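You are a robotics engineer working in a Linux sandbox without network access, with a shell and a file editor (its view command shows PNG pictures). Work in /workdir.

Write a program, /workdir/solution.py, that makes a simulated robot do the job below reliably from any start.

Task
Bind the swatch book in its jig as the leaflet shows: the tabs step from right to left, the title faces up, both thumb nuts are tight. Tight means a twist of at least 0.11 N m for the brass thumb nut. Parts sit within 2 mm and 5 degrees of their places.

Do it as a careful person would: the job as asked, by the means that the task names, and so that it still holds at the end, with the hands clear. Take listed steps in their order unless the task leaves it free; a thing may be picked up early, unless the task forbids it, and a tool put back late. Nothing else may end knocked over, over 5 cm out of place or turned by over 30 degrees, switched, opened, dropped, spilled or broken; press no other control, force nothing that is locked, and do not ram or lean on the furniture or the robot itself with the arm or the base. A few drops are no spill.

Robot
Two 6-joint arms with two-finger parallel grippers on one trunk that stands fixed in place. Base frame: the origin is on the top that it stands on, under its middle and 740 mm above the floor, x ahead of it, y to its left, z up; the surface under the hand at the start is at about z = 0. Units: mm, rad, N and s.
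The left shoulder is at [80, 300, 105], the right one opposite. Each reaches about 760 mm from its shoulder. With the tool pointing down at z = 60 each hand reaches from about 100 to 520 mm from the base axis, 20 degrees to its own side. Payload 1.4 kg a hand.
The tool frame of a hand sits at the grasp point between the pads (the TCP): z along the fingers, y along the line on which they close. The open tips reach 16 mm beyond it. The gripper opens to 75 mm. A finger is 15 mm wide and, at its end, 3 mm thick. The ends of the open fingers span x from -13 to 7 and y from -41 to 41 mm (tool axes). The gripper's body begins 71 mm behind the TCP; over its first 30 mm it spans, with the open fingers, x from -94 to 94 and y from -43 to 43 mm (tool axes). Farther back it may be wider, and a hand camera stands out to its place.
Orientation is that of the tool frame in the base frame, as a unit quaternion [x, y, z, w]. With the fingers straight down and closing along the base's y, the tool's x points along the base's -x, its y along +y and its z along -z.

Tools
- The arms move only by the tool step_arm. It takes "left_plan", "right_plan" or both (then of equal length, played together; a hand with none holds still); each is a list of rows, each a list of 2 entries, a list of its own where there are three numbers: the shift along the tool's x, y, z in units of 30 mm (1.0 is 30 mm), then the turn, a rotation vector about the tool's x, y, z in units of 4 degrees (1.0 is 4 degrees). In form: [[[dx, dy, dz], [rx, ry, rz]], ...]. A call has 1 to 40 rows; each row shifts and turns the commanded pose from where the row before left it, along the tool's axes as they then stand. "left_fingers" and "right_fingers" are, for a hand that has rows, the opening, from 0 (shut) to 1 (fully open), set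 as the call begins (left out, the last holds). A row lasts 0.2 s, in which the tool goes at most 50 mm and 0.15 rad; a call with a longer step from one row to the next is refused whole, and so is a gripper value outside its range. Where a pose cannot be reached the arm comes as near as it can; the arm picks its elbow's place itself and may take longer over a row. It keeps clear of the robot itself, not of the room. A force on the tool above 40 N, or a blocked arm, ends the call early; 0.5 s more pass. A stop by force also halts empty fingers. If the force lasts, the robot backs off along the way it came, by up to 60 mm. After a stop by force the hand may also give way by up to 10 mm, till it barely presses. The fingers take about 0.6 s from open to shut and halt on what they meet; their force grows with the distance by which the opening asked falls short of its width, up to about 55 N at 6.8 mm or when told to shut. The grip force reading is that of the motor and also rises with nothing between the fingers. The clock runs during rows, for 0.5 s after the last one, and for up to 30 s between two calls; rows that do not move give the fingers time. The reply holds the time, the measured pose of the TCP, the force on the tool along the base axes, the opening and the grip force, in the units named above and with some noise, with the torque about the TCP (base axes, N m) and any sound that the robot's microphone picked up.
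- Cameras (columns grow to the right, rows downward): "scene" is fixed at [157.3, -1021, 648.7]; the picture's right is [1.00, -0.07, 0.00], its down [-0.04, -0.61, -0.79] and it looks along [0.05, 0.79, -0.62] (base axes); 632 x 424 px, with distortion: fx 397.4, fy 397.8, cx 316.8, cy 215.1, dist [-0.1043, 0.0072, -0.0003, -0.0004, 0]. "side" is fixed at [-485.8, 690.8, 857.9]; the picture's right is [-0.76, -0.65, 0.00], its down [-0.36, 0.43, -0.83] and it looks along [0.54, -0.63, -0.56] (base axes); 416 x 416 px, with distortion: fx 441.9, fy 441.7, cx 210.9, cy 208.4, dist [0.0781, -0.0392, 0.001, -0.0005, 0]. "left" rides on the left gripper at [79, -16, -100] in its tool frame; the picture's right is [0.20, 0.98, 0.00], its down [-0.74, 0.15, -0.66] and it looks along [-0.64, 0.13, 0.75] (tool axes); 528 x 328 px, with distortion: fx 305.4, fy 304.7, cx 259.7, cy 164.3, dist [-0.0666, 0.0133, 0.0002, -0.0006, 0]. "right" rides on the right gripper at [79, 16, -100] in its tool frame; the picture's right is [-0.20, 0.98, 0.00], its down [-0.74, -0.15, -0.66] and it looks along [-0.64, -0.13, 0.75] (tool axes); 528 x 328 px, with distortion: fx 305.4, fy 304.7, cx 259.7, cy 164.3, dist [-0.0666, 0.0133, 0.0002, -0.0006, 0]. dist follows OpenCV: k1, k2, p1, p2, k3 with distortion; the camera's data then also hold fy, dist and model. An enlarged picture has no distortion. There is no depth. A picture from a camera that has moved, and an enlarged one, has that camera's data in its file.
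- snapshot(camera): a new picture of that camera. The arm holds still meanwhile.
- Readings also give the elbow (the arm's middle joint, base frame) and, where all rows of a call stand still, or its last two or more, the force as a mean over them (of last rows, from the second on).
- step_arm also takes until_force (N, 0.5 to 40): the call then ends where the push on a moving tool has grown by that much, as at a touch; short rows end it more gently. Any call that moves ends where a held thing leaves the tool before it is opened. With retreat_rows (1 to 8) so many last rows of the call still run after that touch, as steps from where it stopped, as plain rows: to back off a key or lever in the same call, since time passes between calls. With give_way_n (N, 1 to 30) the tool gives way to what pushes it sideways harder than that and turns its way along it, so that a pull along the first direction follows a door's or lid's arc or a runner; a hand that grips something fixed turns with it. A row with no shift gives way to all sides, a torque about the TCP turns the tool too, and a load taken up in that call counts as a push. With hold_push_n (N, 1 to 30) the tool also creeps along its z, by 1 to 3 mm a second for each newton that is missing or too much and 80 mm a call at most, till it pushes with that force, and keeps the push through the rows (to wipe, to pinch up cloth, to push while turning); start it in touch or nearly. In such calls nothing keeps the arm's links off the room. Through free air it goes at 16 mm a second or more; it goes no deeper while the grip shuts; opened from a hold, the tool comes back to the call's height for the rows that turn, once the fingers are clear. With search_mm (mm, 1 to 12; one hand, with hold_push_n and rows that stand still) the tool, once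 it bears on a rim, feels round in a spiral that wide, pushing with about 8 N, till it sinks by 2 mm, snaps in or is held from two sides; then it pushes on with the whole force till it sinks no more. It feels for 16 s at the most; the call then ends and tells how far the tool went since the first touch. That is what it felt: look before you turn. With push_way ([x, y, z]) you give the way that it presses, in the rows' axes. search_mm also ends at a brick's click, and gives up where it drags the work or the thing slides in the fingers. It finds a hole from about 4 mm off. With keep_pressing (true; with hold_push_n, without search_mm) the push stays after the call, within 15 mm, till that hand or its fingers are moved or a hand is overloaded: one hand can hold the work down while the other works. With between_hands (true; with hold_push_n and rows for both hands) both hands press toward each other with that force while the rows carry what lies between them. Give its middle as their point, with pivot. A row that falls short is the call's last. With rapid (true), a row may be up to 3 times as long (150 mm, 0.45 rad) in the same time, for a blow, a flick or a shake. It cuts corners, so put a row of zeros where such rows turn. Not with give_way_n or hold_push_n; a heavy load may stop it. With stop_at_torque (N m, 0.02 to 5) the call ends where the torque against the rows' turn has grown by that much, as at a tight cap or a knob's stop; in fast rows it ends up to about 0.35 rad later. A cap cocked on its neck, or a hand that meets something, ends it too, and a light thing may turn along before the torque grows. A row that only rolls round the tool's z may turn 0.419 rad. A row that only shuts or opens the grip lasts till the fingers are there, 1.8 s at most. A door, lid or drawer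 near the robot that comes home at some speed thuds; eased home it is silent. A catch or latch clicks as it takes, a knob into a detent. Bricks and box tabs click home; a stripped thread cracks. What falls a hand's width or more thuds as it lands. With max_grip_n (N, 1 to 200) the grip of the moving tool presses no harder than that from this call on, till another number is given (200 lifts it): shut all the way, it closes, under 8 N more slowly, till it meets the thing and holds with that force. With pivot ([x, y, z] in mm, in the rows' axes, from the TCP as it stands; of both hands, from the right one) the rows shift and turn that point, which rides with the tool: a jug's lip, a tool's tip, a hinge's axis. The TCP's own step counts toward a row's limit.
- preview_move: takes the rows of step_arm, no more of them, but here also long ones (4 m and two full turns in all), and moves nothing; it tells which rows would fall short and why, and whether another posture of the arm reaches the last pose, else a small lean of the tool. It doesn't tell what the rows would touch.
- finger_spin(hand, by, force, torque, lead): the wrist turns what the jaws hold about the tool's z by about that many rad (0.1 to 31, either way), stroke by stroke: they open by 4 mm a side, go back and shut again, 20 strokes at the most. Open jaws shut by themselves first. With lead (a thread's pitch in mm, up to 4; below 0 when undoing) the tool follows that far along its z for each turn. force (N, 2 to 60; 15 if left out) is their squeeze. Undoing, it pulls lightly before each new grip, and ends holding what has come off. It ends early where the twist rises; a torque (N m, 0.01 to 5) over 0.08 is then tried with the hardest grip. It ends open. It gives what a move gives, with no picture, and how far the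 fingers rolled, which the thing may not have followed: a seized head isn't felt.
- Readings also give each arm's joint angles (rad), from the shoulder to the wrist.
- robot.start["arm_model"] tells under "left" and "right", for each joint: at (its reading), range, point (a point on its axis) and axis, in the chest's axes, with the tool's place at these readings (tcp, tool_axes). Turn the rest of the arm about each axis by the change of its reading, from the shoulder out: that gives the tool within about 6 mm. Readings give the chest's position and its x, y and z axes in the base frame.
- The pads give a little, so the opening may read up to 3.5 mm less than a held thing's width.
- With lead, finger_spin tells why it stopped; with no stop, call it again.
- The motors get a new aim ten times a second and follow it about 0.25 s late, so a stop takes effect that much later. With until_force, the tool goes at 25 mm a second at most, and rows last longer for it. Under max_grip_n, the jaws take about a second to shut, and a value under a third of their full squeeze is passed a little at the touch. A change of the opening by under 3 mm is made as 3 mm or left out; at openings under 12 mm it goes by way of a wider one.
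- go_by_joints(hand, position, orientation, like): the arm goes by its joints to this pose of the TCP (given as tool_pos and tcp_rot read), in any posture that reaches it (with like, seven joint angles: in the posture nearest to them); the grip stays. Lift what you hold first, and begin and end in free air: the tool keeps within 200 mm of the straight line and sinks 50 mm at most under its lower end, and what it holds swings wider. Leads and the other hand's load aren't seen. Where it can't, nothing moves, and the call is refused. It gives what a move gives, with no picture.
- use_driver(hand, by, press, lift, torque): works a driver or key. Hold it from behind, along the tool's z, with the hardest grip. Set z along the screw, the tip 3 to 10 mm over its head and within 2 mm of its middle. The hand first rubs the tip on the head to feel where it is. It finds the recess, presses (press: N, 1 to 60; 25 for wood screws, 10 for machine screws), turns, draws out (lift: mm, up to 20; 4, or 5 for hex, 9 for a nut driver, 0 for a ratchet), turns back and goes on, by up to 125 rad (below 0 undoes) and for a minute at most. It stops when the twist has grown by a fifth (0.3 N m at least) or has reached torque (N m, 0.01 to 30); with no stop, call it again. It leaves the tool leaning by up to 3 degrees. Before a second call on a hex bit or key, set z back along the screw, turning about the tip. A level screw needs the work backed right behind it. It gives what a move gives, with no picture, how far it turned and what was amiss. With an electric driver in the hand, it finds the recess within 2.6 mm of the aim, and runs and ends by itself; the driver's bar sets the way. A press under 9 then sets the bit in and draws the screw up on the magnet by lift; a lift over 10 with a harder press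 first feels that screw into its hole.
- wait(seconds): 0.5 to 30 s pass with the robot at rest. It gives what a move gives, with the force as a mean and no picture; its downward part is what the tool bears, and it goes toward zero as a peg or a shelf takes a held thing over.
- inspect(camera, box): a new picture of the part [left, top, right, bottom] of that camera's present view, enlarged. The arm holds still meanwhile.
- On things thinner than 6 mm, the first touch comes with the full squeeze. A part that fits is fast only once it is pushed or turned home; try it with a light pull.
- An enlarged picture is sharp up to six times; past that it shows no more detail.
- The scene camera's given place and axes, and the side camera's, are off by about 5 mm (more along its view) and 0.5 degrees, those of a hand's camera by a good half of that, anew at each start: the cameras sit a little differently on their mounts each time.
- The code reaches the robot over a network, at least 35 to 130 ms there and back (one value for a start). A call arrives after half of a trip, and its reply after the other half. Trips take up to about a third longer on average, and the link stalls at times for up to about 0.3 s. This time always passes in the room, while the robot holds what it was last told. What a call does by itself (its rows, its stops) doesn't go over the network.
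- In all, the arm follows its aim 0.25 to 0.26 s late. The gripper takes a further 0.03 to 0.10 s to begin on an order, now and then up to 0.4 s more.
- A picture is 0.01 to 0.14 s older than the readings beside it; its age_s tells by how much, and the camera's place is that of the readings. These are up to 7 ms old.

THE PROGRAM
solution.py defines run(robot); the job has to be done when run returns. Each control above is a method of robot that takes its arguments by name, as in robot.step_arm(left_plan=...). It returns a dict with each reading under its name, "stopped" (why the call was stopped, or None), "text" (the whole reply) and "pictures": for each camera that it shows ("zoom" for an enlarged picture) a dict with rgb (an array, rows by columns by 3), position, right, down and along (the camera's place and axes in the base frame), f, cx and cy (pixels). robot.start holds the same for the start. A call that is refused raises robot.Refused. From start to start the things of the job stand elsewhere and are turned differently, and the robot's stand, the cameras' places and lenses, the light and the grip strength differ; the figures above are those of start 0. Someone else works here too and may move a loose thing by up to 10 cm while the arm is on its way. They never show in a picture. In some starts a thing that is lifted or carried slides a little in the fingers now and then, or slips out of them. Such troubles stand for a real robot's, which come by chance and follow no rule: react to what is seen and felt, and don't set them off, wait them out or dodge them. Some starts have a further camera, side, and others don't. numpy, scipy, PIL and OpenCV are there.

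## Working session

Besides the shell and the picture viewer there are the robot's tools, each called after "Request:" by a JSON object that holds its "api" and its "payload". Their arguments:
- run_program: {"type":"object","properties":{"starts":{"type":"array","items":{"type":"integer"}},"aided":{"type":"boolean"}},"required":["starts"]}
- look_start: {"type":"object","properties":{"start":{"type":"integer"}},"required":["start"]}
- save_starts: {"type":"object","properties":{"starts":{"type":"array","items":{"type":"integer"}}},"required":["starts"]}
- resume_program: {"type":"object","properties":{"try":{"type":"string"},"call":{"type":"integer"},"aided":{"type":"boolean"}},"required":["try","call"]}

Start 0 reads:
time_s: 0.0
left_tool_pos: [398.3, 293.1, 115.4]
left_tcp_rot: [-0.005, 1.0, -0.009, -0.001]
left_ft_force: [-0.3, -1.0, -0.1]
left_wrist_torque: [-0.01, 0.03, 0.0]
left_finger_gap: 75.2
left_grasp_force: 0.1
left_joint angles: [0.009, 0.433, 0.0, 1.335, 1.375, 1.553, 0.019]
left_elbow: [191.1, 299.1, 344.9]
right_tool_pos: [399.8, -292.8, 122.0]
right_tcp_rot: [0.005, 1.0, 0.008, -0.003]
right_ft_force: [-0.3, 0.0, 0.2]
right_wrist_torque: [0.01, 0.01, 0.01]
right_finger_gap: 75.2
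right_grasp_force: 0.1
right_joint angles: [0.01, 0.443, 0.0, 1.293, 1.408, 1.555, 0.021]
right_elbow: [193.1, -299.0, 343.1]
chest position: [-0.0, 0.0, 105.0]
chest axes: [[1.0, 0.0, 0.0], [0.0, 1.0, 0.0], [0.0, 0.0, 1.0]]
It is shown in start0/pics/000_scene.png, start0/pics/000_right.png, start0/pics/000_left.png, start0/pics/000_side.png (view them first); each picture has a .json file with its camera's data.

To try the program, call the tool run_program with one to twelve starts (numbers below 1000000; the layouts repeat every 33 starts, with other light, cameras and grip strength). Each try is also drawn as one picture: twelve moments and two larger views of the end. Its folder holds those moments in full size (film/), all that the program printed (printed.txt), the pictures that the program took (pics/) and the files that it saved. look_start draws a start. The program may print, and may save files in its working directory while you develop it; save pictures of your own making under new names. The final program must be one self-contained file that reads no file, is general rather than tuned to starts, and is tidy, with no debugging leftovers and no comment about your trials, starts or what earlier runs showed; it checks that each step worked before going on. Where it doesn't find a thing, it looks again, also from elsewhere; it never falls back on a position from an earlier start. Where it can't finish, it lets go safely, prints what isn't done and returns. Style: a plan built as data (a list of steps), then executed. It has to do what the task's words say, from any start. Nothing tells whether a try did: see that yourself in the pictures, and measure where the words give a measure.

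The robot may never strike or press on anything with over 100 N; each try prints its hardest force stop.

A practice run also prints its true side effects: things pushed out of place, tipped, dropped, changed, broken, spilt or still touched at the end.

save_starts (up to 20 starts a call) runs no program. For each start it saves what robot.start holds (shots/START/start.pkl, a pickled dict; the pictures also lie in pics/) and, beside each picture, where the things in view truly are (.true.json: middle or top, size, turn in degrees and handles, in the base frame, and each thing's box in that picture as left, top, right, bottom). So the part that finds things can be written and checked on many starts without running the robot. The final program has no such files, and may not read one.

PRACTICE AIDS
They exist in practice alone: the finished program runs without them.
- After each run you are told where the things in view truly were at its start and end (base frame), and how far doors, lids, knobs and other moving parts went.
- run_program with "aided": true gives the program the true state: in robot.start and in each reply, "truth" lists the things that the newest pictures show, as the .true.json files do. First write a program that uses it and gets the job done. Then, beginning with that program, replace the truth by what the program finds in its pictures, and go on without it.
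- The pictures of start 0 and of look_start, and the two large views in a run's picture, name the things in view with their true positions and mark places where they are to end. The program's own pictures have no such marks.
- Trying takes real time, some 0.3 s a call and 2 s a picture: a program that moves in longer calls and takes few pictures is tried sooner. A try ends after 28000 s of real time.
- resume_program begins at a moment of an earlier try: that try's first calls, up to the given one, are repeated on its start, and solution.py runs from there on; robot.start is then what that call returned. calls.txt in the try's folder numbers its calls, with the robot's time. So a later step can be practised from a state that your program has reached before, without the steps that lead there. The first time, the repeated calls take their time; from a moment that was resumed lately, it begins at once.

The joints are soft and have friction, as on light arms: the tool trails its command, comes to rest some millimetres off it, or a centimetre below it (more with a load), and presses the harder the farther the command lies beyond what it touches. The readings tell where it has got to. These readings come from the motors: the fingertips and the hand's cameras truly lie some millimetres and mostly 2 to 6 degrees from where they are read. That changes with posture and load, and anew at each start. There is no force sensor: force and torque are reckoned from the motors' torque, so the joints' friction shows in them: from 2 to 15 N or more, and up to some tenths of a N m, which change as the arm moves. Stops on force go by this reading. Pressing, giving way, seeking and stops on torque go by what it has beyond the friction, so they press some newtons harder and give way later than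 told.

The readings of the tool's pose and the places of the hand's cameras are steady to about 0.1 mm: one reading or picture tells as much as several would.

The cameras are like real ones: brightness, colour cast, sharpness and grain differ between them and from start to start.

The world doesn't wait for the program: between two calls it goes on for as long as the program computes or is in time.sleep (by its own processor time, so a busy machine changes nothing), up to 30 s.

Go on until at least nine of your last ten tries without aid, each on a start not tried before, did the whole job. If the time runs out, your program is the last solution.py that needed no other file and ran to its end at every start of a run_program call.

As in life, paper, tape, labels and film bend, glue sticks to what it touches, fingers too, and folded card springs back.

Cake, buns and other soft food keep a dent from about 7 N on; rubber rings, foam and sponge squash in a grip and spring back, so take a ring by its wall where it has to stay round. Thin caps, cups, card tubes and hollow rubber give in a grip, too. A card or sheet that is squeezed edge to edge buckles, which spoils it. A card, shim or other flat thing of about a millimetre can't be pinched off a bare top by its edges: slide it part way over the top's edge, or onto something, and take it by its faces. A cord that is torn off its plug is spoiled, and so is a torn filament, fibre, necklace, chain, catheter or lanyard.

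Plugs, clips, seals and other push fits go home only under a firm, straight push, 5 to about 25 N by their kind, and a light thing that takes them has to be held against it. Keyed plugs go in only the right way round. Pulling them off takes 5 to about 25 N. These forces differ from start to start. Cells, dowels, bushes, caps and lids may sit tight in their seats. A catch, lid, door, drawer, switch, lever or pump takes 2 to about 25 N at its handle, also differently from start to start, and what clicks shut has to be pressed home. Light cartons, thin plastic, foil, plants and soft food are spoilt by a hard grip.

```bash
cd /workdir; ls -laR . | head -50; cat start0/pics/*.json
```

```text
.:
total 16
drwxr-xr-x  4 agent agent 4096 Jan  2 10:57 .
drwxr-xr-x 22 root  root  4096 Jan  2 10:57 ..
drwxr-xr-x  2 agent agent 4096 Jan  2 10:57 pics
drwxr-xr-x  3 agent agent 4096 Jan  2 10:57 start0

./pics:
total 8
drwxr-xr-x 2 agent agent 4096 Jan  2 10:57 .
drwxr-xr-x 4 agent agent 4096 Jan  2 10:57 ..

./start0:
total 12
drwxr-xr-x 3 agent agent 4096 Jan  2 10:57 .
drwxr-xr-x 4 agent agent 4096 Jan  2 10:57 ..
drwxr-xr-x 2 agent agent 4096 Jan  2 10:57 pics

./start0/pics:
total 1192
drwxr-xr-x 2 agent agent   4096 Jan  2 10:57 .
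drwxr-xr-x 3 agent agent   4096 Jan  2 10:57 ..
-rw-r--r-- 1 agent agent    274 Jan  1  1970 000_left.json
-rw-r--r-- 1 agent agent 208031 Jan  1  1970 000_left.png
-rw-r--r-- 1 agent agent    275 Jan  1  1970 000_right.json
-rw-r--r-- 1 agent agent 256872 Jan  1  1970 000_right.png
-rw-r--r-- 1 agent agent    277 Jan  1  1970 000_scene.json
-rw-r--r-- 1 agent agent 423004 Jan  1  1970 000_scene.png
-rw-r--r-- 1 agent agent    274 Jan  1  1970 000_side.json
-rw-r--r-- 1 agent agent 301198 Jan  1  1970 000_side.png
{"position": [320.8, 277.2, 214.5], "right": [-0.2144, 0.9767, -0.0165], "down": [0.7374, 0.1729, 0.653], "along": [0.6405, 0.1278, -0.7572], "f": 305.4, "cx": 259.7, "cy": 164.3, "fy": 304.7, "dist": [-0.0666, 0.0133, 0.0002, -0.0006, 0], "model": "radial", "age_s": 0.047}{"position": [321.5, -277.4, 223.0], "right": [0.2115, 0.9773, 0.015], "down": [0.7402, -0.1701, 0.6506], "along": [0.6384, -0.1265, -0.7593], "f": 305.4, "cx": 259.7, "cy": 164.3, "fy": 304.7, "dist": [-0.0666, 0.0133, 0.0002, -0.0006, 0], "model": "radial", "age_s": 0.032}{"position": [157.3, -1021.0, 648.7], "right": [0.9977, -0.0681, 0.0], "down": [-0.0419, -0.6139, -0.7883], "along": [0.0537, 0.7865, -0.6153], "f": 397.4, "cx": 316.8, "cy": 215.1, "fy": 397.8, "dist": [-0.1043, 0.0072, -0.0003, -0.0004, 0], "model": "radial", "age_s": 0.042}{"position": [-485.8, 690.8, 857.9], "right": [-0.7617, -0.6479, 0.0], "down": [-0.3641, 0.428, -0.8272], "along": [0.5359, -0.6301, -0.5619], "f": 441.9, "cx": 210.9, "cy": 208.4, "fy": 441.7, "dist": [0.0781, -0.0392, 0.001, -0.0005, 0], "model": "radial", "age_s": 0.049}
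```

View /workdir/start0/pics/000_scene.png

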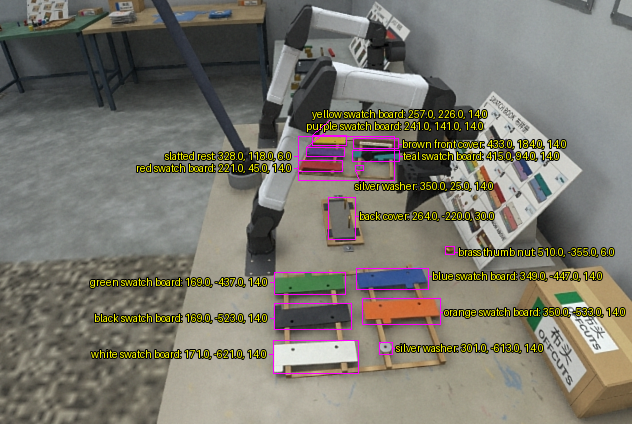

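View /workdir/start0/pics/000_right.png

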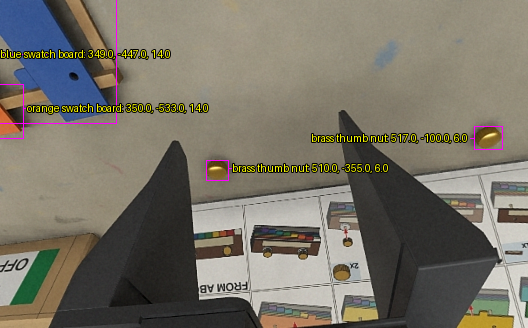

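View /workdir/start0/pics/000_left.png

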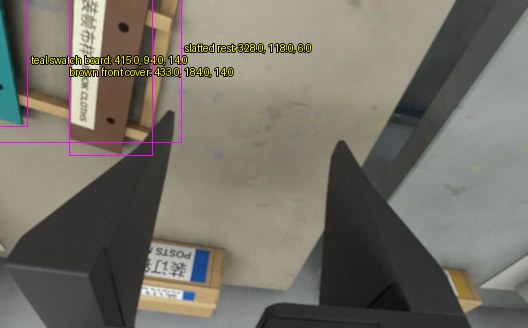

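View /workdir/start0/pics/000_side.png

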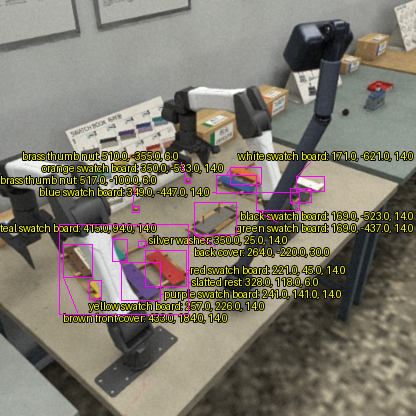

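Request:
{"api": "save_starts", "payload": {"starts": [0,1,2,3,4,5,6,7,8,9,10,11,12,13,14,15,16,17,18,19]}}

```text
shots/0: start.pkl, pics/000_scene.true.json, pics/000_right.true.json, pics/000_left.true.json, pics/000_side.true.json
shots/1: start.pkl, pics/000_scene.true.json, pics/000_right.true.json, pics/000_left.true.json, pics/000_side.true.json
shots/2: start.pkl, pics/000_scene.true.json, pics/000_right.true.json, pics/000_left.true.json, pics/000_side.true.json
shots/3: start.pkl, pics/000_scene.true.json, pics/000_right.true.json, pics/000_left.true.json, pics/000_side.true.json
shots/4: start.pkl, pics/000_scene.true.json, pics/000_right.true.json, pics/000_left.true.json, pics/000_side.true.json
shots/5: start.pkl, pics/000_scene.true.json, pics/000_right.true.json, pics/000_left.true.json, pics/000_side.true.json
shots/6: start.pkl, pics/000_scene.true.json, pics/000_right.true.json, pics/000_left.true.json, pics/000_side.true.json
shots/7: start.pkl, pics/000_scene.true.json, pics/000_right.true.json, pics/000_left.true.json, pics/000_side.true.json
shots/8: start.pkl, pics/000_scene.true.json, pics/000_right.true.json, pics/000_left.true.json, pics/000_side.true.json
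shots/9: start.pkl, pics/000_scene.true.json, pics/000_right.true.json, pics/000_left.true.json, pics/000_side.true.json
shots/10: start.pkl, pics/000_scene.true.json, pics/000_right.true.json, pics/000_left.true.json, pics/000_side.true.json
shots/11: start.pkl, pics/000_scene.true.json, pics/000_right.true.json, pics/000_left.true.json, pics/000_side.true.json
shots/12: start.pkl, pics/000_scene.true.json, pics/000_right.true.json, pics/000_left.true.json, pics/000_side.true.json
shots/13: start.pkl, pics/000_scene.true.json, pics/000_right.true.json, pics/000_left.true.json, pics/000_side.true.json
shots/14: start.pkl, pics/000_scene.true.json, pics/000_right.true.json, pics/000_left.true.json, pics/000_side.true.json
shots/15: start.pkl, pics/000_scene.true.json, pics/000_right.true.json, pics/000_left.true.json, pics/000_side.true.json
shots/16: start.pkl, pics/000_scene.true.json, pics/000_right.true.json, pics/000_left.true.json, pics/000_side.true.json
shots/17: start.pkl, pics/000_scene.true.json, pics/000_right.true.json, pics/000_left.true.json, pics/000_side.true.json
shots/18: start.pkl, pics/000_scene.true.json, pics/000_right.true.json, pics/000_left.true.json, pics/000_side.true.json
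shots/19: start.pkl, pics/000_scene.true.json, pics/000_right.true.json, pics/000_left.true.json, pics/000_side.true.json
```

```bash
cd /workdir; nproc; free -g; python3 -c "import cv2, scipy, numpy, sys; print(cv2.__version__, scipy.__version__, numpy.__version__, sys.version)"; pip list 2>/dev/null | head -50
```

```text
2
               total        used        free      shared  buff/cache   available
Mem:               3           0           3           0           0           3
Swap:              0           0           0
4.12.0 1.16.1 2.3.5 3.13.15 (main, Aug  5 2026, 12:25:43) [GCC 15.3.0]
```

```bash
cd /workdir; ls -la shots/0 shots/0/pics; cat shots/0/pics/000_scene.true.json; echo; python3 -c "
import pickle
d=pickle.load(open('shots/0/start.pkl','rb'))
for k,v in d.items():
    if k=='pictures':
        for c,p in v.items(): print(c,{a:(b.shape if hasattr(b,'shape') else b) for a,b in p.items()})
    else: print(k,repr(v))
"
```

```text
shots/0:
total 2328
drwxr-xr-x  3 agent agent    4096 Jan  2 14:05 .
drwxr-xr-x 22 agent agent    4096 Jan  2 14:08 ..
drwxr-xr-x  2 agent agent    4096 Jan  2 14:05 pics
-rw-r--r--  1 agent agent 2367678 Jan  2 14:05 start.pkl

shots/0/pics:
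total 1208
drwxr-xr-x 2 agent agent   4096 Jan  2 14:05 .
drwxr-xr-x 3 agent agent   4096 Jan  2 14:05 ..
-rw-r--r-- 1 agent agent    274 Jan  1  1970 000_left.json
-rw-r--r-- 1 agent agent 213340 Jan  1  1970 000_left.png
-rw-r--r-- 1 agent agent   2399 Jan  1  1970 000_left.true.json
-rw-r--r-- 1 agent agent    275 Jan  1  1970 000_right.json
-rw-r--r-- 1 agent agent 262704 Jan  1  1970 000_right.png
-rw-r--r-- 1 agent agent   2429 Jan  1  1970 000_right.true.json
-rw-r--r-- 1 agent agent    277 Jan  1  1970 000_scene.json
-rw-r--r-- 1 agent agent 414326 Jan  1  1970 000_scene.png
-rw-r--r-- 1 agent agent   2751 Jan  1  1970 000_scene.true.json
-rw-r--r-- 1 agent agent    274 Jan  1  1970 000_side.json
-rw-r--r-- 1 agent agent 293561 Jan  1  1970 000_side.png
-rw-r--r-- 1 agent agent   2747 Jan  1  1970 000_side.true.json
{"time_s": 0.0, "things": [{"name": "black swatch board", "centre": [169.0, -523.0, 14.0], "size": [150.0, 56.0, 3.0], "yaw": -177.0, "tilt": 0, "foot_top_z": [12.0, 15.0], "box": [274, 303, 351, 329]}, {"name": "purple swatch board", "centre": [241.0, 141.0, 14.0], "size": [150.0, 56.0, 3.0], "yaw": 169.0, "tilt": 0, "foot_top_z": [12.0, 15.0], "box": [306, 147, 344, 156]}, {"name": "blue swatch board", "centre": [349.0, -447.0, 14.0], "size": [150.0, 56.0, 3.0], "yaw": 2.0, "tilt": 0, "foot_top_z": [12.0, 15.0], "box": [356, 268, 428, 289]}, {"name": "teal swatch board", "centre": [415.0, 94.0, 14.0], "size": [150.0, 56.0, 3.0], "yaw": -10.0, "tilt": 0, "foot_top_z": [12.0, 15.0], "box": [352, 150, 399, 161]}, {"name": "green swatch board", "centre": [169.0, -437.0, 14.0], "size": [150.0, 56.0, 3.0], "yaw": -179.0, "tilt": 0, "foot_top_z": [12.0, 15.0], "box": [274, 272, 345, 294]}, {"name": "yellow swatch board", "centre": [257.0, 226.0, 14.0], "size":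 [150.0, 56.0, 3.0], "yaw": 171.0, "tilt": 0, "foot_top_z": [12.0, 15.0], "box": [312, 135, 346, 145]}, {"name": "orange swatch board", "centre": [350.0, -533.0, 14.0], "size": [150.0, 56.0, 3.0], "yaw": -1.0, "tilt": 0, "foot_top_z": [12.0, 15.0], "box": [362, 298, 440, 324]}, {"name": "red swatch board", "centre": [221.0, 45.0, 14.0], "size": [150.0, 56.0, 3.0], "yaw": -13.0, "tilt": 0, "foot_top_z": [12.0, 15.0], "box": [298, 160, 342, 171]}, {"name": "white swatch board", "centre": [171.0, -621.0, 14.0], "size": [150.0, 56.0, 3.0], "yaw": 0.0, "tilt": 0, "foot_top_z": [12.0, 15.0], "box": [273, 340, 358, 373]}, {"name": "brown front cover", "centre": [433.0, 184.0, 14.0], "size": [150.0, 44.0, 3.0], "yaw": -13.0, "tilt": 0, "foot_top_z": [12.0, 15.0], "box": [353, 138, 398, 148]}, {"name": "silver washer", "centre": [350.0, 25.0, 14.0], "size": [22.0, 21.0, 4.0], "yaw": -101.0, "tilt": 0, "foot_top_z": [12.0, 16.0], "box": [355, 165, 363, 170]}, {"name": "silver washer", "centre": [301.0, -613.0, 14.0], "size": [22.0, 21.0, 4.0], "yaw": -89.0, "tilt": 0, "foot_top_z": [12.0, 16.0], "box": [379, 342, 392, 354]}, {"name": "brass thumb nut", "centre": [517.0, -100.0, 6.0], "size": [20.0, 20.0, 12.0], "yaw": -174.0, "tilt": 0, "foot_top_z": [0.0, 12.0]}, {"name": "brass thumb nut", "centre": [510.0, -355.0, 6.0], "size": [20.0, 20.0, 12.0], "yaw": -109.0, "tilt": 0, "foot_top_z": [0.0, 12.0], "box": [445, 246, 454, 254]}, {"name": "back cover", "centre": [264.0, -220.0, 30.0], "size": [150.0, 56.0, 43.0], "yaw": -90.0, "tilt": 0, "foot_top_z": [8.0, 51.0], "box": [328, 197, 355, 239]}, {"name": "slatted rest", "centre": [328.0, 118.0, 6.0], "size": [250.0, 290.0, 12.0], "yaw": -101.0, "tilt": 0, "foot_top_z": [0.0, 12.0], "box": [298, 136, 394, 180]}]}
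stopped None
text 'time_s: 0.0\nleft_tool_pos: [398.3, 293.1, 115.4]\nleft_tcp_rot: [-0.005, 1.0, -0.009, -0.001]\nleft_ft_force: [-0.3, -1.0, -0.1]\nleft_wrist_torque: [-0.01, 0.03, 0.0]\nleft_finger_gap: 75.2\nleft_grasp_force: 0.1\nleft_joint angles: [0.009, 0.433, 0.0, 1.335, 1.375, 1.553, 0.019]\nleft_elbow: [191.1, 299.1, 344.9]\nright_tool_pos: [399.8, -292.8, 122.0]\nright_tcp_rot: [0.005, 1.0, 0.008, -0.003]\nright_ft_force: [-0.3, 0.0, 0.2]\nright_wrist_torque: [0.01, 0.01, 0.01]\nright_finger_gap: 75.2\nright_grasp_force: 0.1\nright_joint angles: [0.01, 0.443, 0.0, 1.293, 1.408, 1.555, 0.021]\nright_elbow: [193.1, -299.0, 343.1]\nchest position: [-0.0, 0.0, 105.0]\nchest axes: [[1.0, 0.0, 0.0], [0.0, 1.0, 0.0], [0.0, 0.0, 1.0]]'
time_s 0.0
left_tool_pos [398.3, 293.1, 115.4]
left_tcp_rot [-0.005, 1.0, -0.009, -0.001]
left_ft_force [-0.3, -1.0, -0.1]
left_wrist_torque [-0.01, 0.03, 0.0]
left_finger_gap 75.2
left_grasp_force 0.1
left_joint angles [0.009, 0.433, 0.0, 1.335, 1.375, 1.553, 0.019]
left_elbow [191.1, 299.1, 344.9]
right_tool_pos [399.8, -292.8, 122.0]
right_tcp_rot [0.005, 1.0, 0.008, -0.003]
right_ft_force [-0.3, 0.0, 0.2]
right_wrist_torque [0.01, 0.01, 0.01]
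right_finger_gap 75.2
right_grasp_force 0.1
right_joint angles [0.01, 0.443, 0.0, 1.293, 1.408, 1.555, 0.021]
right_elbow [193.1, -299.0, 343.1]
chest position [-0.0, 0.0, 105.0]
chest axes [[1.0, 0.0, 0.0], [0.0, 1.0, 0.0], [0.0, 0.0, 1.0]]
scene {'position': (3,), 'right': (3,), 'down': (3,), 'along': (3,), 'f': 397.4, 'cx': 316.8, 'cy': 215.1, 'fy': 397.8, 'dist': (5,), 'model': 'radial', 'age_s': 0.042, 'rgb': (424, 632, 3)}
right {'position': (3,), 'right': (3,), 'down': (3,), 'along': (3,), 'f': 305.4, 'cx': 259.7, 'cy': 164.3, 'fy': 304.7, 'dist': (5,), 'model': 'radial', 'age_s': 0.032, 'rgb': (328, 528, 3)}
left {'position': (3,), 'right': (3,), 'down': (3,), 'along': (3,), 'f': 305.4, 'cx': 259.7, 'cy': 164.3, 'fy': 304.7, 'dist': (5,), 'model': 'radial', 'age_s': 0.047, 'rgb': (328, 528, 3)}
side {'position': (3,), 'right': (3,), 'down': (3,), 'along': (3,), 'f': 441.9, 'cx': 210.9, 'cy': 208.4, 'fy': 441.7, 'dist': (5,), 'model': 'radial', 'age_s': 0.049, 'rgb': (416, 416, 3)}
arm_model {'left': {'at': [0.00925, 0.43284, 0.0, 1.33448, 1.37567, 1.55299, 0.0199], 'range': [[-2.58309, 3.01942], [-1.53589, 2.05949], [0.0, 0.0], [0.03491, 3.05433], [-1.53589, 1.53589], [0.03491, 3.10669], [-2.05949, 2.05949]], 'point': [[60.0, 300.0, -40.9], [80.0, 299.8, 0.0], [80.0, 299.8, 0.0], [190.7, 298.8, 239.7], [442.7, 296.4, 250.7], [482.1, 296.1, 176.7], [442.6, 295.8, 141.4]], 'axis': [[0.0, 0.0, -1.0], [0.0093, 1.0, 0.0], [0.0, 0.0, 0.0], [0.0093, 1.0, 0.0], [0.0093, 1.0, 0.0], [1.0, -0.0093, -0.0013], [0.0015, 0.0178, 0.9998]], 'slides': [False, False, False, False, False, False, False], 'tcp': [398.4, 293.0, 10.5], 'tool_axes': [[-0.9999, -0.0105, 0.0016], [-0.0105, 0.9998, -0.0178], [-0.0015, -0.0178, -0.9998]]}, 'right': {'at': [0.01047, 0.44349, 0.0, 1.29381, 1.40883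, 1.55509, 0.02042], 'range': [[-2.58309, 3.01942], [-1.53589, 2.05949], [0.0, 0.0], [0.03491, 3.05433], [-1.53589, 1.53589], [0.03491, 3.10669], [-2.05949, 2.05949]], 'point': [[60.0, -300.0, -40.9], [80.0, -299.8, 0.0], [80.0, -299.8, 0.0], [193.3, -298.6, 238.5], [444.8, -295.9, 257.1], [484.0, -295.6, 182.9], [444.3, -295.4, 147.8]], 'axis': [[0.0, 0.0, 1.0], [-0.0105, 0.9999, 0.0], [0.0, 0.0, 0.0], [-0.0105, 0.9999, 0.0], [-0.0105, 0.9999, 0.0], [-0.9999, -0.0105, 0.0044], [-0.0046, 0.0156, -0.9999]], 'slides': [False, False, False, False, False, False, False], 'tcp': [399.7, -292.9, 17.0], 'tool_axes': [[-0.9999, 0.01, 0.0048], [0.0101, 0.9998, 0.0155], [-0.0046, 0.0156, -0.9999]]}}
```

```bash
cd /workdir; cat shots/0/pics/000_side.true.json; echo; cat shots/0/pics/000_right.true.json; python3 -c "import matplotlib" ; which gcc g++ cc; python3 -c "help('modules')" 2>/dev/null | tail -80
```

```text
{"time_s": 0.0, "things": [{"name": "black swatch board", "centre": [169.0, -523.0, 14.0], "size": [150.0, 56.0, 3.0], "yaw": -177.0, "tilt": 0, "foot_top_z": [12.0, 15.0], "box": [290, 188, 311, 202]}, {"name": "purple swatch board", "centre": [241.0, 141.0, 14.0], "size": [150.0, 56.0, 3.0], "yaw": 169.0, "tilt": 0, "foot_top_z": [12.0, 15.0], "box": [121, 262, 160, 300]}, {"name": "blue swatch board", "centre": [349.0, -447.0, 14.0], "size": [150.0, 56.0, 3.0], "yaw": 2.0, "tilt": 0, "foot_top_z": [12.0, 15.0], "box": [216, 175, 256, 193]}, {"name": "teal swatch board", "centre": [415.0, 94.0, 14.0], "size": [150.0, 56.0, 3.0], "yaw": -10.0, "tilt": 0, "foot_top_z": [12.0, 15.0], "box": [112, 239, 127, 261]}, {"name": "green swatch board", "centre": [169.0, -437.0, 14.0], "size": [150.0, 56.0, 3.0], "yaw": -179.0, "tilt": 0, "foot_top_z": [12.0, 15.0], "box": [256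, 192, 299, 210]}, {"name": "yellow swatch board", "centre": [257.0, 226.0, 14.0], "size": [150.0, 56.0, 3.0], "yaw": 171.0, "tilt": 0, "foot_top_z": [12.0, 15.0], "box": [89, 280, 101, 299]}, {"name": "orange swatch board", "centre": [350.0, -533.0, 14.0], "size": [150.0, 56.0, 3.0], "yaw": -1.0, "tilt": 0, "foot_top_z": [12.0, 15.0], "box": [230, 167, 261, 184]}, {"name": "red swatch board", "centre": [221.0, 45.0, 14.0], "size": [150.0, 56.0, 3.0], "yaw": -13.0, "tilt": 0, "foot_top_z": [12.0, 15.0], "box": [145, 250, 186, 286]}, {"name": "white swatch board", "centre": [171.0, -621.0, 14.0], "size": [150.0, 56.0, 3.0], "yaw": 0.0, "tilt": 0, "foot_top_z": [12.0, 15.0], "box": [296, 176, 324, 191]}, {"name": "brown front cover", "centre": [433.0, 184.0, 14.0], "size": [150.0, 44.0, 3.0], "yaw": -13.0, "tilt": 0, "foot_top_z": [12.0, 15.0], "box": [63, 244, 92, 277]}, {"name": "silver washer", "centre": [350.0, 25.0, 14.0], "size": [22.0, 21.0, 4.0], "yaw": -101.0, "tilt": 0, "foot_top_z": [12.0, 16.0], "box": [138, 241, 145, 247]}, {"name": "silver washer", "centre": [301.0, -613.0, 14.0], "size": [22.0, 21.0, 4.0], "yaw": -89.0, "tilt": 0, "foot_top_z": [12.0, 16.0]}, {"name": "brass thumb nut", "centre": [517.0, -100.0, 6.0], "size": [20.0, 20.0, 12.0], "yaw": -174.0, "tilt": 0, "foot_top_z": [0.0, 12.0], "box": [132, 206, 139, 212]}, {"name": "brass thumb nut", "centre": [510.0, -355.0, 6.0], "size": [20.0, 20.0, 12.0], "yaw": -109.0, "tilt": 0, "foot_top_z": [0.0, 12.0], "box": [185, 178, 190, 183]}, {"name": "back cover", "centre": [264.0, -220.0, 30.0], "size": [150.0, 56.0, 43.0], "yaw": -90.0, "tilt": 0, "foot_top_z": [8.0, 51.0], "box": [194, 202, 236, 234]}, {"name": "slatted rest", "centre": [328.0, 118.0, 6.0], "size": [250.0, 290.0, 12.0], "yaw": -101.0,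 "tilt": 0, "foot_top_z": [0.0, 12.0], "box": [59, 224, 188, 314]}]}
{"time_s": 0.0, "things": [{"name": "black swatch board", "centre": [169.0, -523.0, 14.0], "size": [150.0, 56.0, 3.0], "yaw": -177.0, "tilt": 0, "foot_top_z": [12.0, 15.0]}, {"name": "purple swatch board", "centre": [241.0, 141.0, 14.0], "size": [150.0, 56.0, 3.0], "yaw": 169.0, "tilt": 0, "foot_top_z": [12.0, 15.0]}, {"name": "blue swatch board", "centre": [349.0, -447.0, 14.0], "size": [150.0, 56.0, 3.0], "yaw": 2.0, "tilt": 0, "foot_top_z": [12.0, 15.0], "box": [-16, -9, 116, 123]}, {"name": "teal swatch board", "centre": [415.0, 94.0, 14.0], "size": [150.0, 56.0, 3.0], "yaw": -10.0, "tilt": 0, "foot_top_z": [12.0, 15.0]}, {"name": "green swatch board", "centre": [169.0, -437.0, 14.0], "size": [150.0, 56.0, 3.0], "yaw": -179.0, "tilt": 0, "foot_top_z": [12.0, 15.0]}, {"name": "yellow swatch board", "centre": [257.0, 226.0, 14.0], "size": [150.0, 56.0, 3.0], "yaw": 171.0, "tilt": 0, "foot_top_z": [12.0, 15.0]}, {"name": "orange swatch board", "centre": [350.0, -533.0, 14.0], "size": [150.0, 56.0, 3.0], "yaw": -1.0, "tilt": 0, "foot_top_z": [12.0, 15.0], "box": [-16, 84, 23, 138]}, {"name": "red swatch board", "centre": [221.0, 45.0, 14.0], "size": [150.0, 56.0, 3.0], "yaw": -13.0, "tilt": 0, "foot_top_z": [12.0, 15.0]}, {"name": "white swatch board", "centre": [171.0, -621.0, 14.0], "size": [150.0, 56.0, 3.0], "yaw": 0.0, "tilt": 0, "foot_top_z": [12.0, 15.0]}, {"name": "brown front cover", "centre": [433.0, 184.0, 14.0], "size": [150.0, 44.0, 3.0], "yaw": -13.0, "tilt": 0, "foot_top_z": [12.0, 15.0]}, {"name": "silver washer", "centre": [350.0, 25.0, 14.0], "size": [22.0, 21.0, 4.0], "yaw": -101.0, "tilt": 0, "foot_top_z": [12.0, 16.0]}, {"name": "silver washer", "centre": [301.0, -613.0, 14.0], "size":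 [22.0, 21.0, 4.0], "yaw": -89.0, "tilt": 0, "foot_top_z": [12.0, 16.0]}, {"name": "brass thumb nut", "centre": [517.0, -100.0, 6.0], "size": [20.0, 20.0, 12.0], "yaw": -174.0, "tilt": 0, "foot_top_z": [0.0, 12.0], "box": [474, 126, 502, 149]}, {"name": "brass thumb nut", "centre": [510.0, -355.0, 6.0], "size": [20.0, 20.0, 12.0], "yaw": -109.0, "tilt": 0, "foot_top_z": [0.0, 12.0], "box": [206, 160, 228, 180]}, {"name": "back cover", "centre": [264.0, -220.0, 30.0], "size": [150.0, 56.0, 43.0], "yaw": -90.0, "tilt": 0, "foot_top_z": [8.0, 51.0]}, {"name": "slatted rest", "centre": [328.0, 118.0, 6.0], "size": [250.0, 290.0, 12.0], "yaw": -101.0, "tilt": 0, "foot_top_z": [0.0, 12.0]}]}__future__          _string             fileinput           resource
__hello__           _strptime           fnmatch             rlcompleter
__phello__          _struct             fractions           robot_link
_abc                _suggestions        fsspec              runpy
_aix_support        _symtable           ftplib              sched
_android_support    _sysconfig          functools           scipy
_apple_support      _sysconfigdata__linux_x86_64-linux-gnu gc                  secrets
_ast                _testbuffer         genericpath         select
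_asyncio            _testcapi           getopt              selectors
_bisect             _testclinic         getpass             shelve
_blake2             _testclinic_limited gettext             shlex
_bz2                _testexternalinspection glfw                shutil
_codecs             _testimportmultiple glob                signal
_codecs_cn          _testinternalcapi   graphlib            site
_codecs_hk          _testlimitedcapi    grp                 smtplib
_codecs_iso2022     _testmultiphase     gzip                socket
_codecs_jp          _testsinglephase    hashlib             socketserver
_codecs_kr          _thread             heapq               sqlite3
_codecs_tw          _threading_local    hmac                sre_compile
_collections        _tokenize           html                sre_constants
_collections_abc    _tracemalloc        http                sre_parse
_colorize           _typing             idlelib             ssl
_compat_pickle      _uuid               imaplib             stat
_compression        _warnings           importlib           statistics
_contextvars        _weakref            importlib_resources string
_csv                _weakrefset         inspect             stringprep
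_ctypes             _xxtestfuzz         io                  struct
_ctypes_test        _zoneinfo           ipaddress           subprocess
_curses             abc                 itertools           symtable
_curses_panel       absl                json                sys
_datetime           antigravity         keyword             sysconfig
_dbm                argparse            linecache           syslog
_decimal            array               locale              tabnanny
_elementtree        ast                 logging             tarfile
_functools          asyncio             lzma                tempfile
_gdbm               atexit              mailbox             termios
_hashlib            base64              marshal             test
_heapq              bdb                 math                textwrap
_imp                binascii            mimetypes           this
_interpchannels     bisect              mmap                threading
_interpqueues       builtins            modulefinder        time
_interpreters       bz2                 mujoco              timeit
_io                 cProfile            multiprocessing     tkinter
_ios_support        calendar            netrc               token
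_json               cmath               ntpath              tokenize
_locale             cmd                 nturl2path          tomllib
_lsprof             code                numbers             trace
_lzma               codecs              numpy               traceback
_markupbase         codeop              opcode              tracemalloc
_md5                collections         operator            tty
_multibytecodec     colorsys            optparse            turtle
_multiprocessing    compileall          os                  turtledemo
_opcode             concurrent          pathlib             types
_opcode_metadata    configparser        pdb                 typing
_operator           contextlib          pickle              typing_extensions
_osx_support        contextvars         pickletools         unicodedata
_pickle             copy                pkgutil             unittest
_posixshmem         copyreg             platform            urllib
_posixsubprocess    csv                 plistlib            uuid
_py_abc             ctypes              poplib              venv
_pydatetime         curses              posix               warnings
_pydecimal          cv2                 posixpath           wave
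_pyio               dataclasses         pprint              weakref
_pylong             datetime            profile             webbrowser
_pyrepl             dbm                 pstats              wsgiref
_queue              decimal             pty                 xml
_random             difflib             pwd                 xmlrpc
_sha1               dis                 py_compile          xxlimited
_sha2               doctest             pyclbr              xxlimited_35
_sha3               email               pydoc               xxsubtype
_signal             encodings           pydoc_data          zipapp
_sitebuiltins       ensurepip           pyexpat             zipfile
_socket             enum                queue               zipimport
_sqlite3            errno               quopri              zipp
_sre                etils               random              zlib
_ssl                faulthandler        re                  zoneinfo

Enter any module name to get more help.  Or, type "modules spam" to search
for modules whose name or summary contain the string "spam".
Traceback (most recent call last):
  File "<string>", line 1, in <module>
    import matplotlib
ModuleNotFoundError: No module named 'matplotlib'
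which: no gcc in (/usr/local/sbin:/usr/local/bin:/usr/sbin:/usr/bin:/sbin:/bin)
which: no g++ in (/usr/local/sbin:/usr/local/bin:/usr/sbin:/usr/bin:/sbin:/bin)
which: no cc in (/usr/local/sbin:/usr/local/bin:/usr/sbin:/usr/bin:/sbin:/bin)
```

```bash
cd /workdir; mkdir -p v; cat > mont.py <<'E'
import sys, cv2, numpy as np
def mont(files, cols, out, scale=1.0):
    ims=[cv2.imread(f) if isinstance(f,str) else f for f in files]
    ims=[cv2.resize(i,None,fx=scale,fy=scale,interpolation=cv2.INTER_AREA if scale<1 else cv2.INTER_CUBIC) if scale!=1 else i for i in ims]
    h=max(i.shape[0] for i in ims); w=max(i.shape[1] for i in ims)
    rows=(len(ims)+cols-1)//cols
    M=np.zeros((rows*h,cols*w,3),np.uint8)
    for k,i in enumerate(ims):
        M[(k//cols)*h:(k//cols)*h+i.shape[0],(k%cols)*w:(k%cols)*w+i.shape[1]]=i
    cv2.imwrite(out,M)
if __name__=='__main__':
    mont(sys.argv[4:],int(sys.argv[2]),sys.argv[1],float(sys.argv[3]))
E
python3 mont.py v/m.png 3 1 shots/{0,1,2,3,4,5,6,7,8}/pics/000_scene.png
```

```text
(no output)
```

View /workdir/v/m.png

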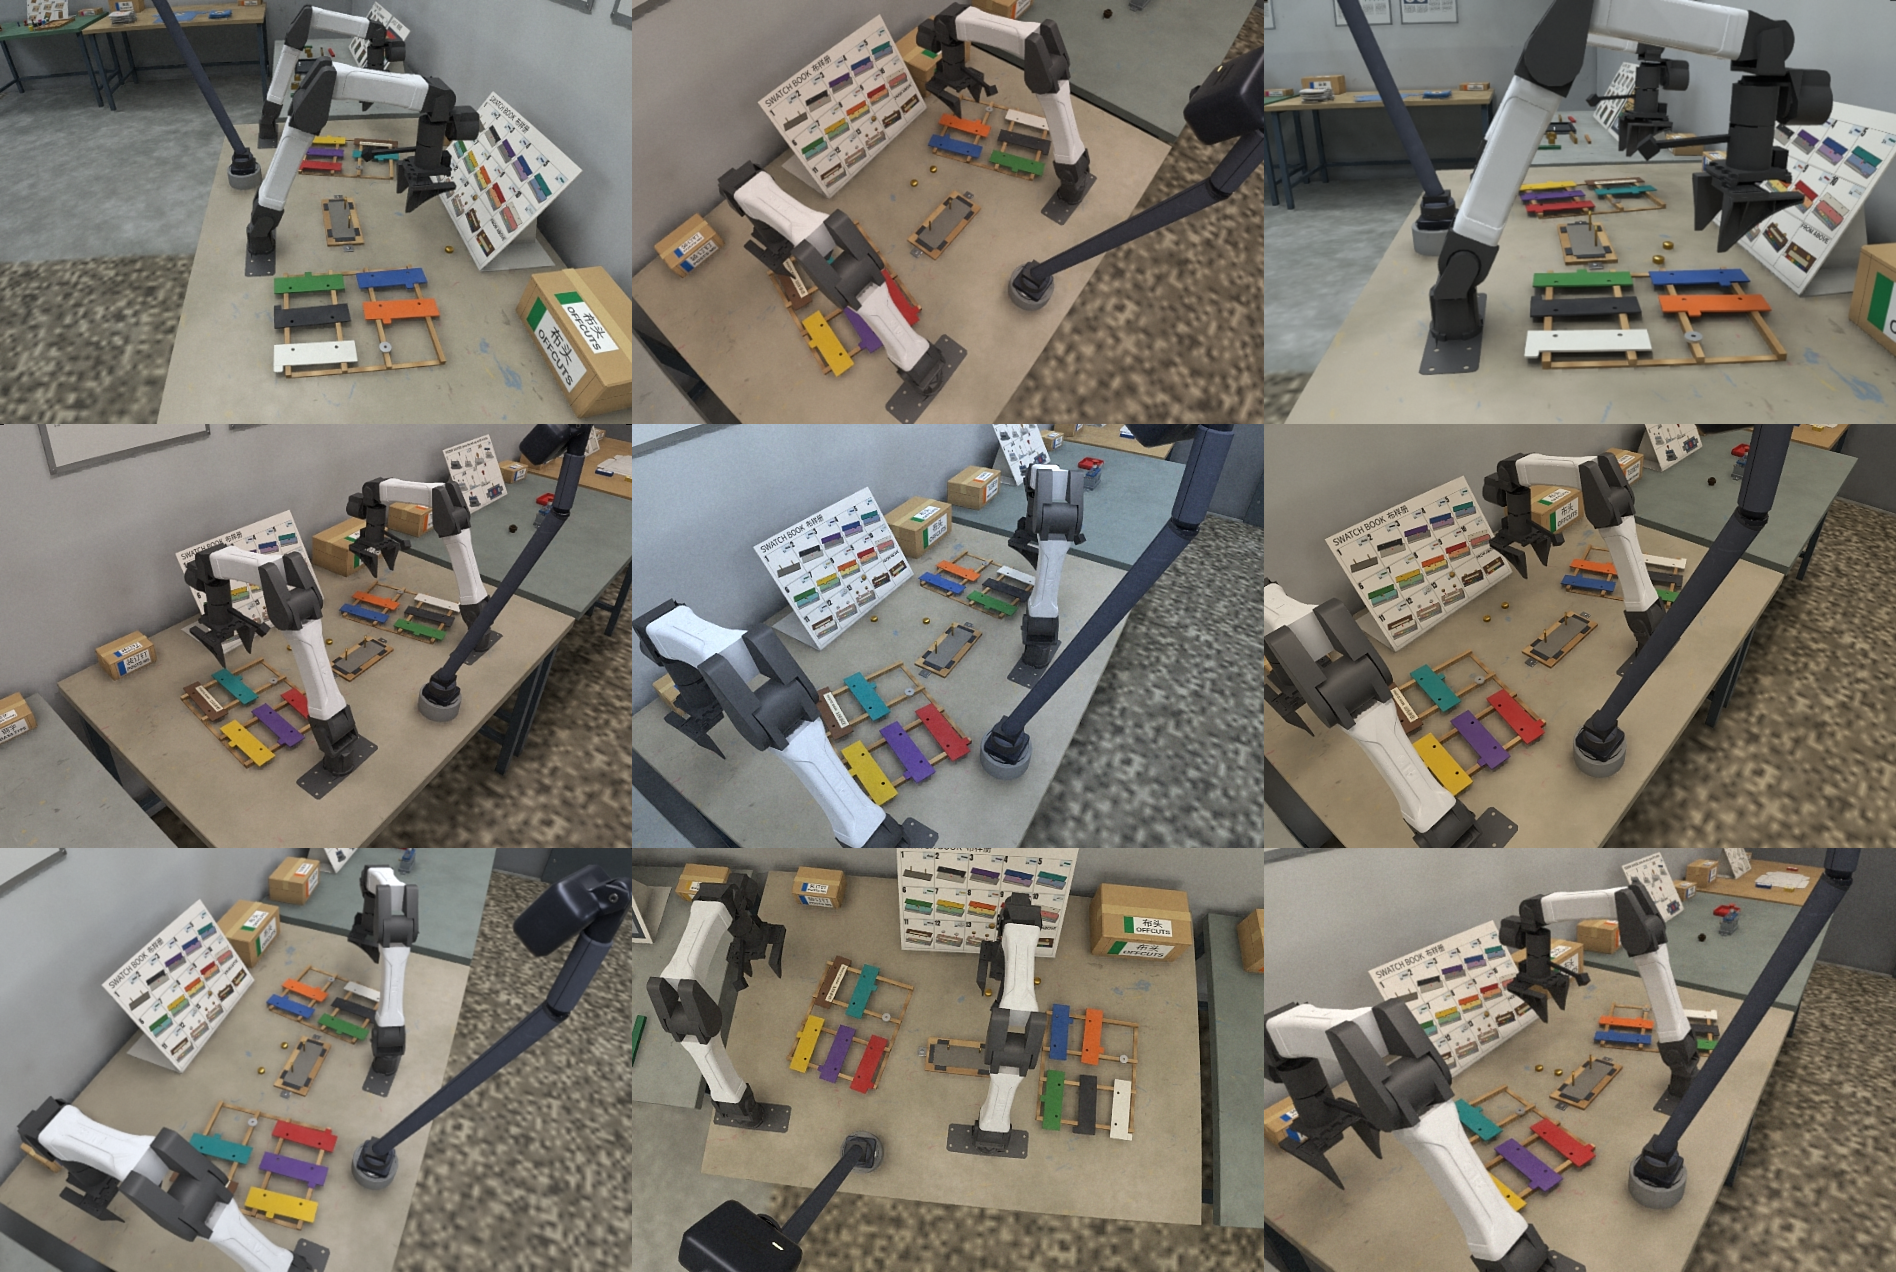

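Request:
{"api": "save_starts", "payload": {"starts": [20,21,22,23,24,25,26,27,28,29,30,31,32]}}

```text
shots/20: start.pkl, pics/000_scene.true.json, pics/000_right.true.json, pics/000_left.true.json, pics/000_side.true.json
shots/21: start.pkl, pics/000_scene.true.json, pics/000_right.true.json, pics/000_left.true.json, pics/000_side.true.json
shots/22: start.pkl, pics/000_scene.true.json, pics/000_right.true.json, pics/000_left.true.json, pics/000_side.true.json
shots/23: start.pkl, pics/000_scene.true.json, pics/000_right.true.json, pics/000_left.true.json, pics/000_side.true.json
shots/24: start.pkl, pics/000_scene.true.json, pics/000_right.true.json, pics/000_left.true.json, pics/000_side.true.json
shots/25: start.pkl, pics/000_scene.true.json, pics/000_right.true.json, pics/000_left.true.json, pics/000_side.true.json
shots/26: start.pkl, pics/000_scene.true.json, pics/000_right.true.json, pics/000_left.true.json, pics/000_side.true.json
shots/27: start.pkl, pics/000_scene.true.json, pics/000_right.true.json, pics/000_left.true.json, pics/000_side.true.json
shots/28: start.pkl, pics/000_scene.true.json, pics/000_right.true.json, pics/000_left.true.json, pics/000_side.true.json
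shots/29: start.pkl, pics/000_scene.true.json, pics/000_right.true.json, pics/000_left.true.json, pics/000_side.true.json
shots/30: start.pkl, pics/000_scene.true.json, pics/000_right.true.json, pics/000_left.true.json, pics/000_side.true.json
shots/31: start.pkl, pics/000_scene.true.json, pics/000_right.true.json, pics/000_left.true.json, pics/000_side.true.json
shots/32: start.pkl, pics/000_scene.true.json, pics/000_right.true.json, pics/000_left.true.json, pics/000_side.true.json
```

```bash
cd /workdir; cat > lay.py <<'E'
import json, glob, pickle, numpy as np, cv2
from mont import mont
ims=[]
COL={'black':(30,30,30),'purple':(160,50,110),'blue':(200,80,30),'teal':(150,150,20),'green':(50,150,50),'yellow':(30,210,230),'orange':(30,120,240),'red':(30,30,210),'white':(255,255,255),'brown':(40,70,110),'silver':(200,200,200),'brass':(0,180,200),'back':(100,100,100),'slatted':(120,170,200)}
for s in range(33):
    T=json.load(open(f'shots/{s}/pics/000_scene.true.json'))['things']
    d=pickle.load(open(f'shots/{s}/start.pkl','rb'))
    print(s, list(d['pictures']), np.round(d['pictures']['scene']['position']), d['pictures']['scene']['rgb'].shape, d['pictures']['left']['rgb'].shape, round(d['pictures']['left']['f']), d['left_tool_pos'], d['right_tool_pos'],d['arm_model']['left']['point'][0],d['arm_model']['right']['point'][0], d['chest position'])
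    print('    ',' '.join(f"{t['name'].split()[0][:4]}({t['centre'][0]:.0f},{t['centre'][1]:.0f},{t['yaw']:.0f})" for t in T))
    im=np.full((260,460,3),170,np.uint8)
    P=lambda x,y:(int(230-y*0.3),int(230-x*0.3))
    for t in T[::-1]:
        c=np.array(t['centre'][:2]); a=np.radians(t['yaw']); R=np.array([[np.cos(a),-np.sin(a)],[np.sin(a),np.cos(a)]])
        pts=[P(*(c+R@(np.array(t['size'][:2])*k/2))) for k in ((1,1),(1,-1),(-1,-1),(-1,1))]
        cv2.fillPoly(im,[np.array(pts)],COL[t['name'].split()[0]])
    for y in (300,-300): cv2.circle(im,P(60,y),10,(0,0,0),1)
    cv2.putText(im,str(s),(5,20),0,0.7,(0,0,0),2)
    ims.append(im)
mont(ims,4,'v/m.png')
E
python3 lay.py
```

```text
0 ['scene', 'right', 'left', 'side'] [  157. -1021.   649.] (424, 632, 3) (328, 528, 3) 305 [398.3, 293.1, 115.4] [399.8, -292.8, 122.0] [60.0, 300.0, -40.9] [60.0, -300.0, -40.9] [-0.0, 0.0, 105.0]
     blac(169,-523,-177) purp(241,141,169) blue(349,-447,2) teal(415,94,-10) gree(169,-437,-179) yell(257,226,171) oran(350,-533,-1) red(221,45,-13) whit(171,-621,0) brow(433,184,-13) silv(350,25,-101) silv(301,-613,-89) bras(517,-100,-174) bras(510,-355,-109) back(264,-220,-90) slat(328,118,-101)
1 ['scene', 'right', 'left', 'side'] [-81. 425. 938.] (424, 632, 3) (328, 528, 3) 305 [400.4, 291.9, 115.1] [399.3, -292.8, 121.6] [60.0, 300.0, -40.9] [60.0, -300.0, -40.9] [0.1, 0.1, 105.0]
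     blac(252,-369,-159) purp(254,300,164) blue(399,-241,20) teal(425,240,-15) gree(225,-287,-161) yell(277,383,166) oran(426,-322,17) red(228,206,-18) whit(284,-461,18) brow(449,329,-18) silv(405,-414,-71) bras(408,-68,165) bras(397,-136,108) slat(340,270,-106) slat(340,-345,-71) leaf(653,-97,-88)Traceback (most recent call last):
  File "/workdir/lay.py", line 15, in <module>
    cv2.fillPoly(im,[np.array(pts)],COL[t['name'].split()[0]])
                                    ~~~^^^^^^^^^^^^^^^^^^^^^^
KeyError: 'leaflet'
```

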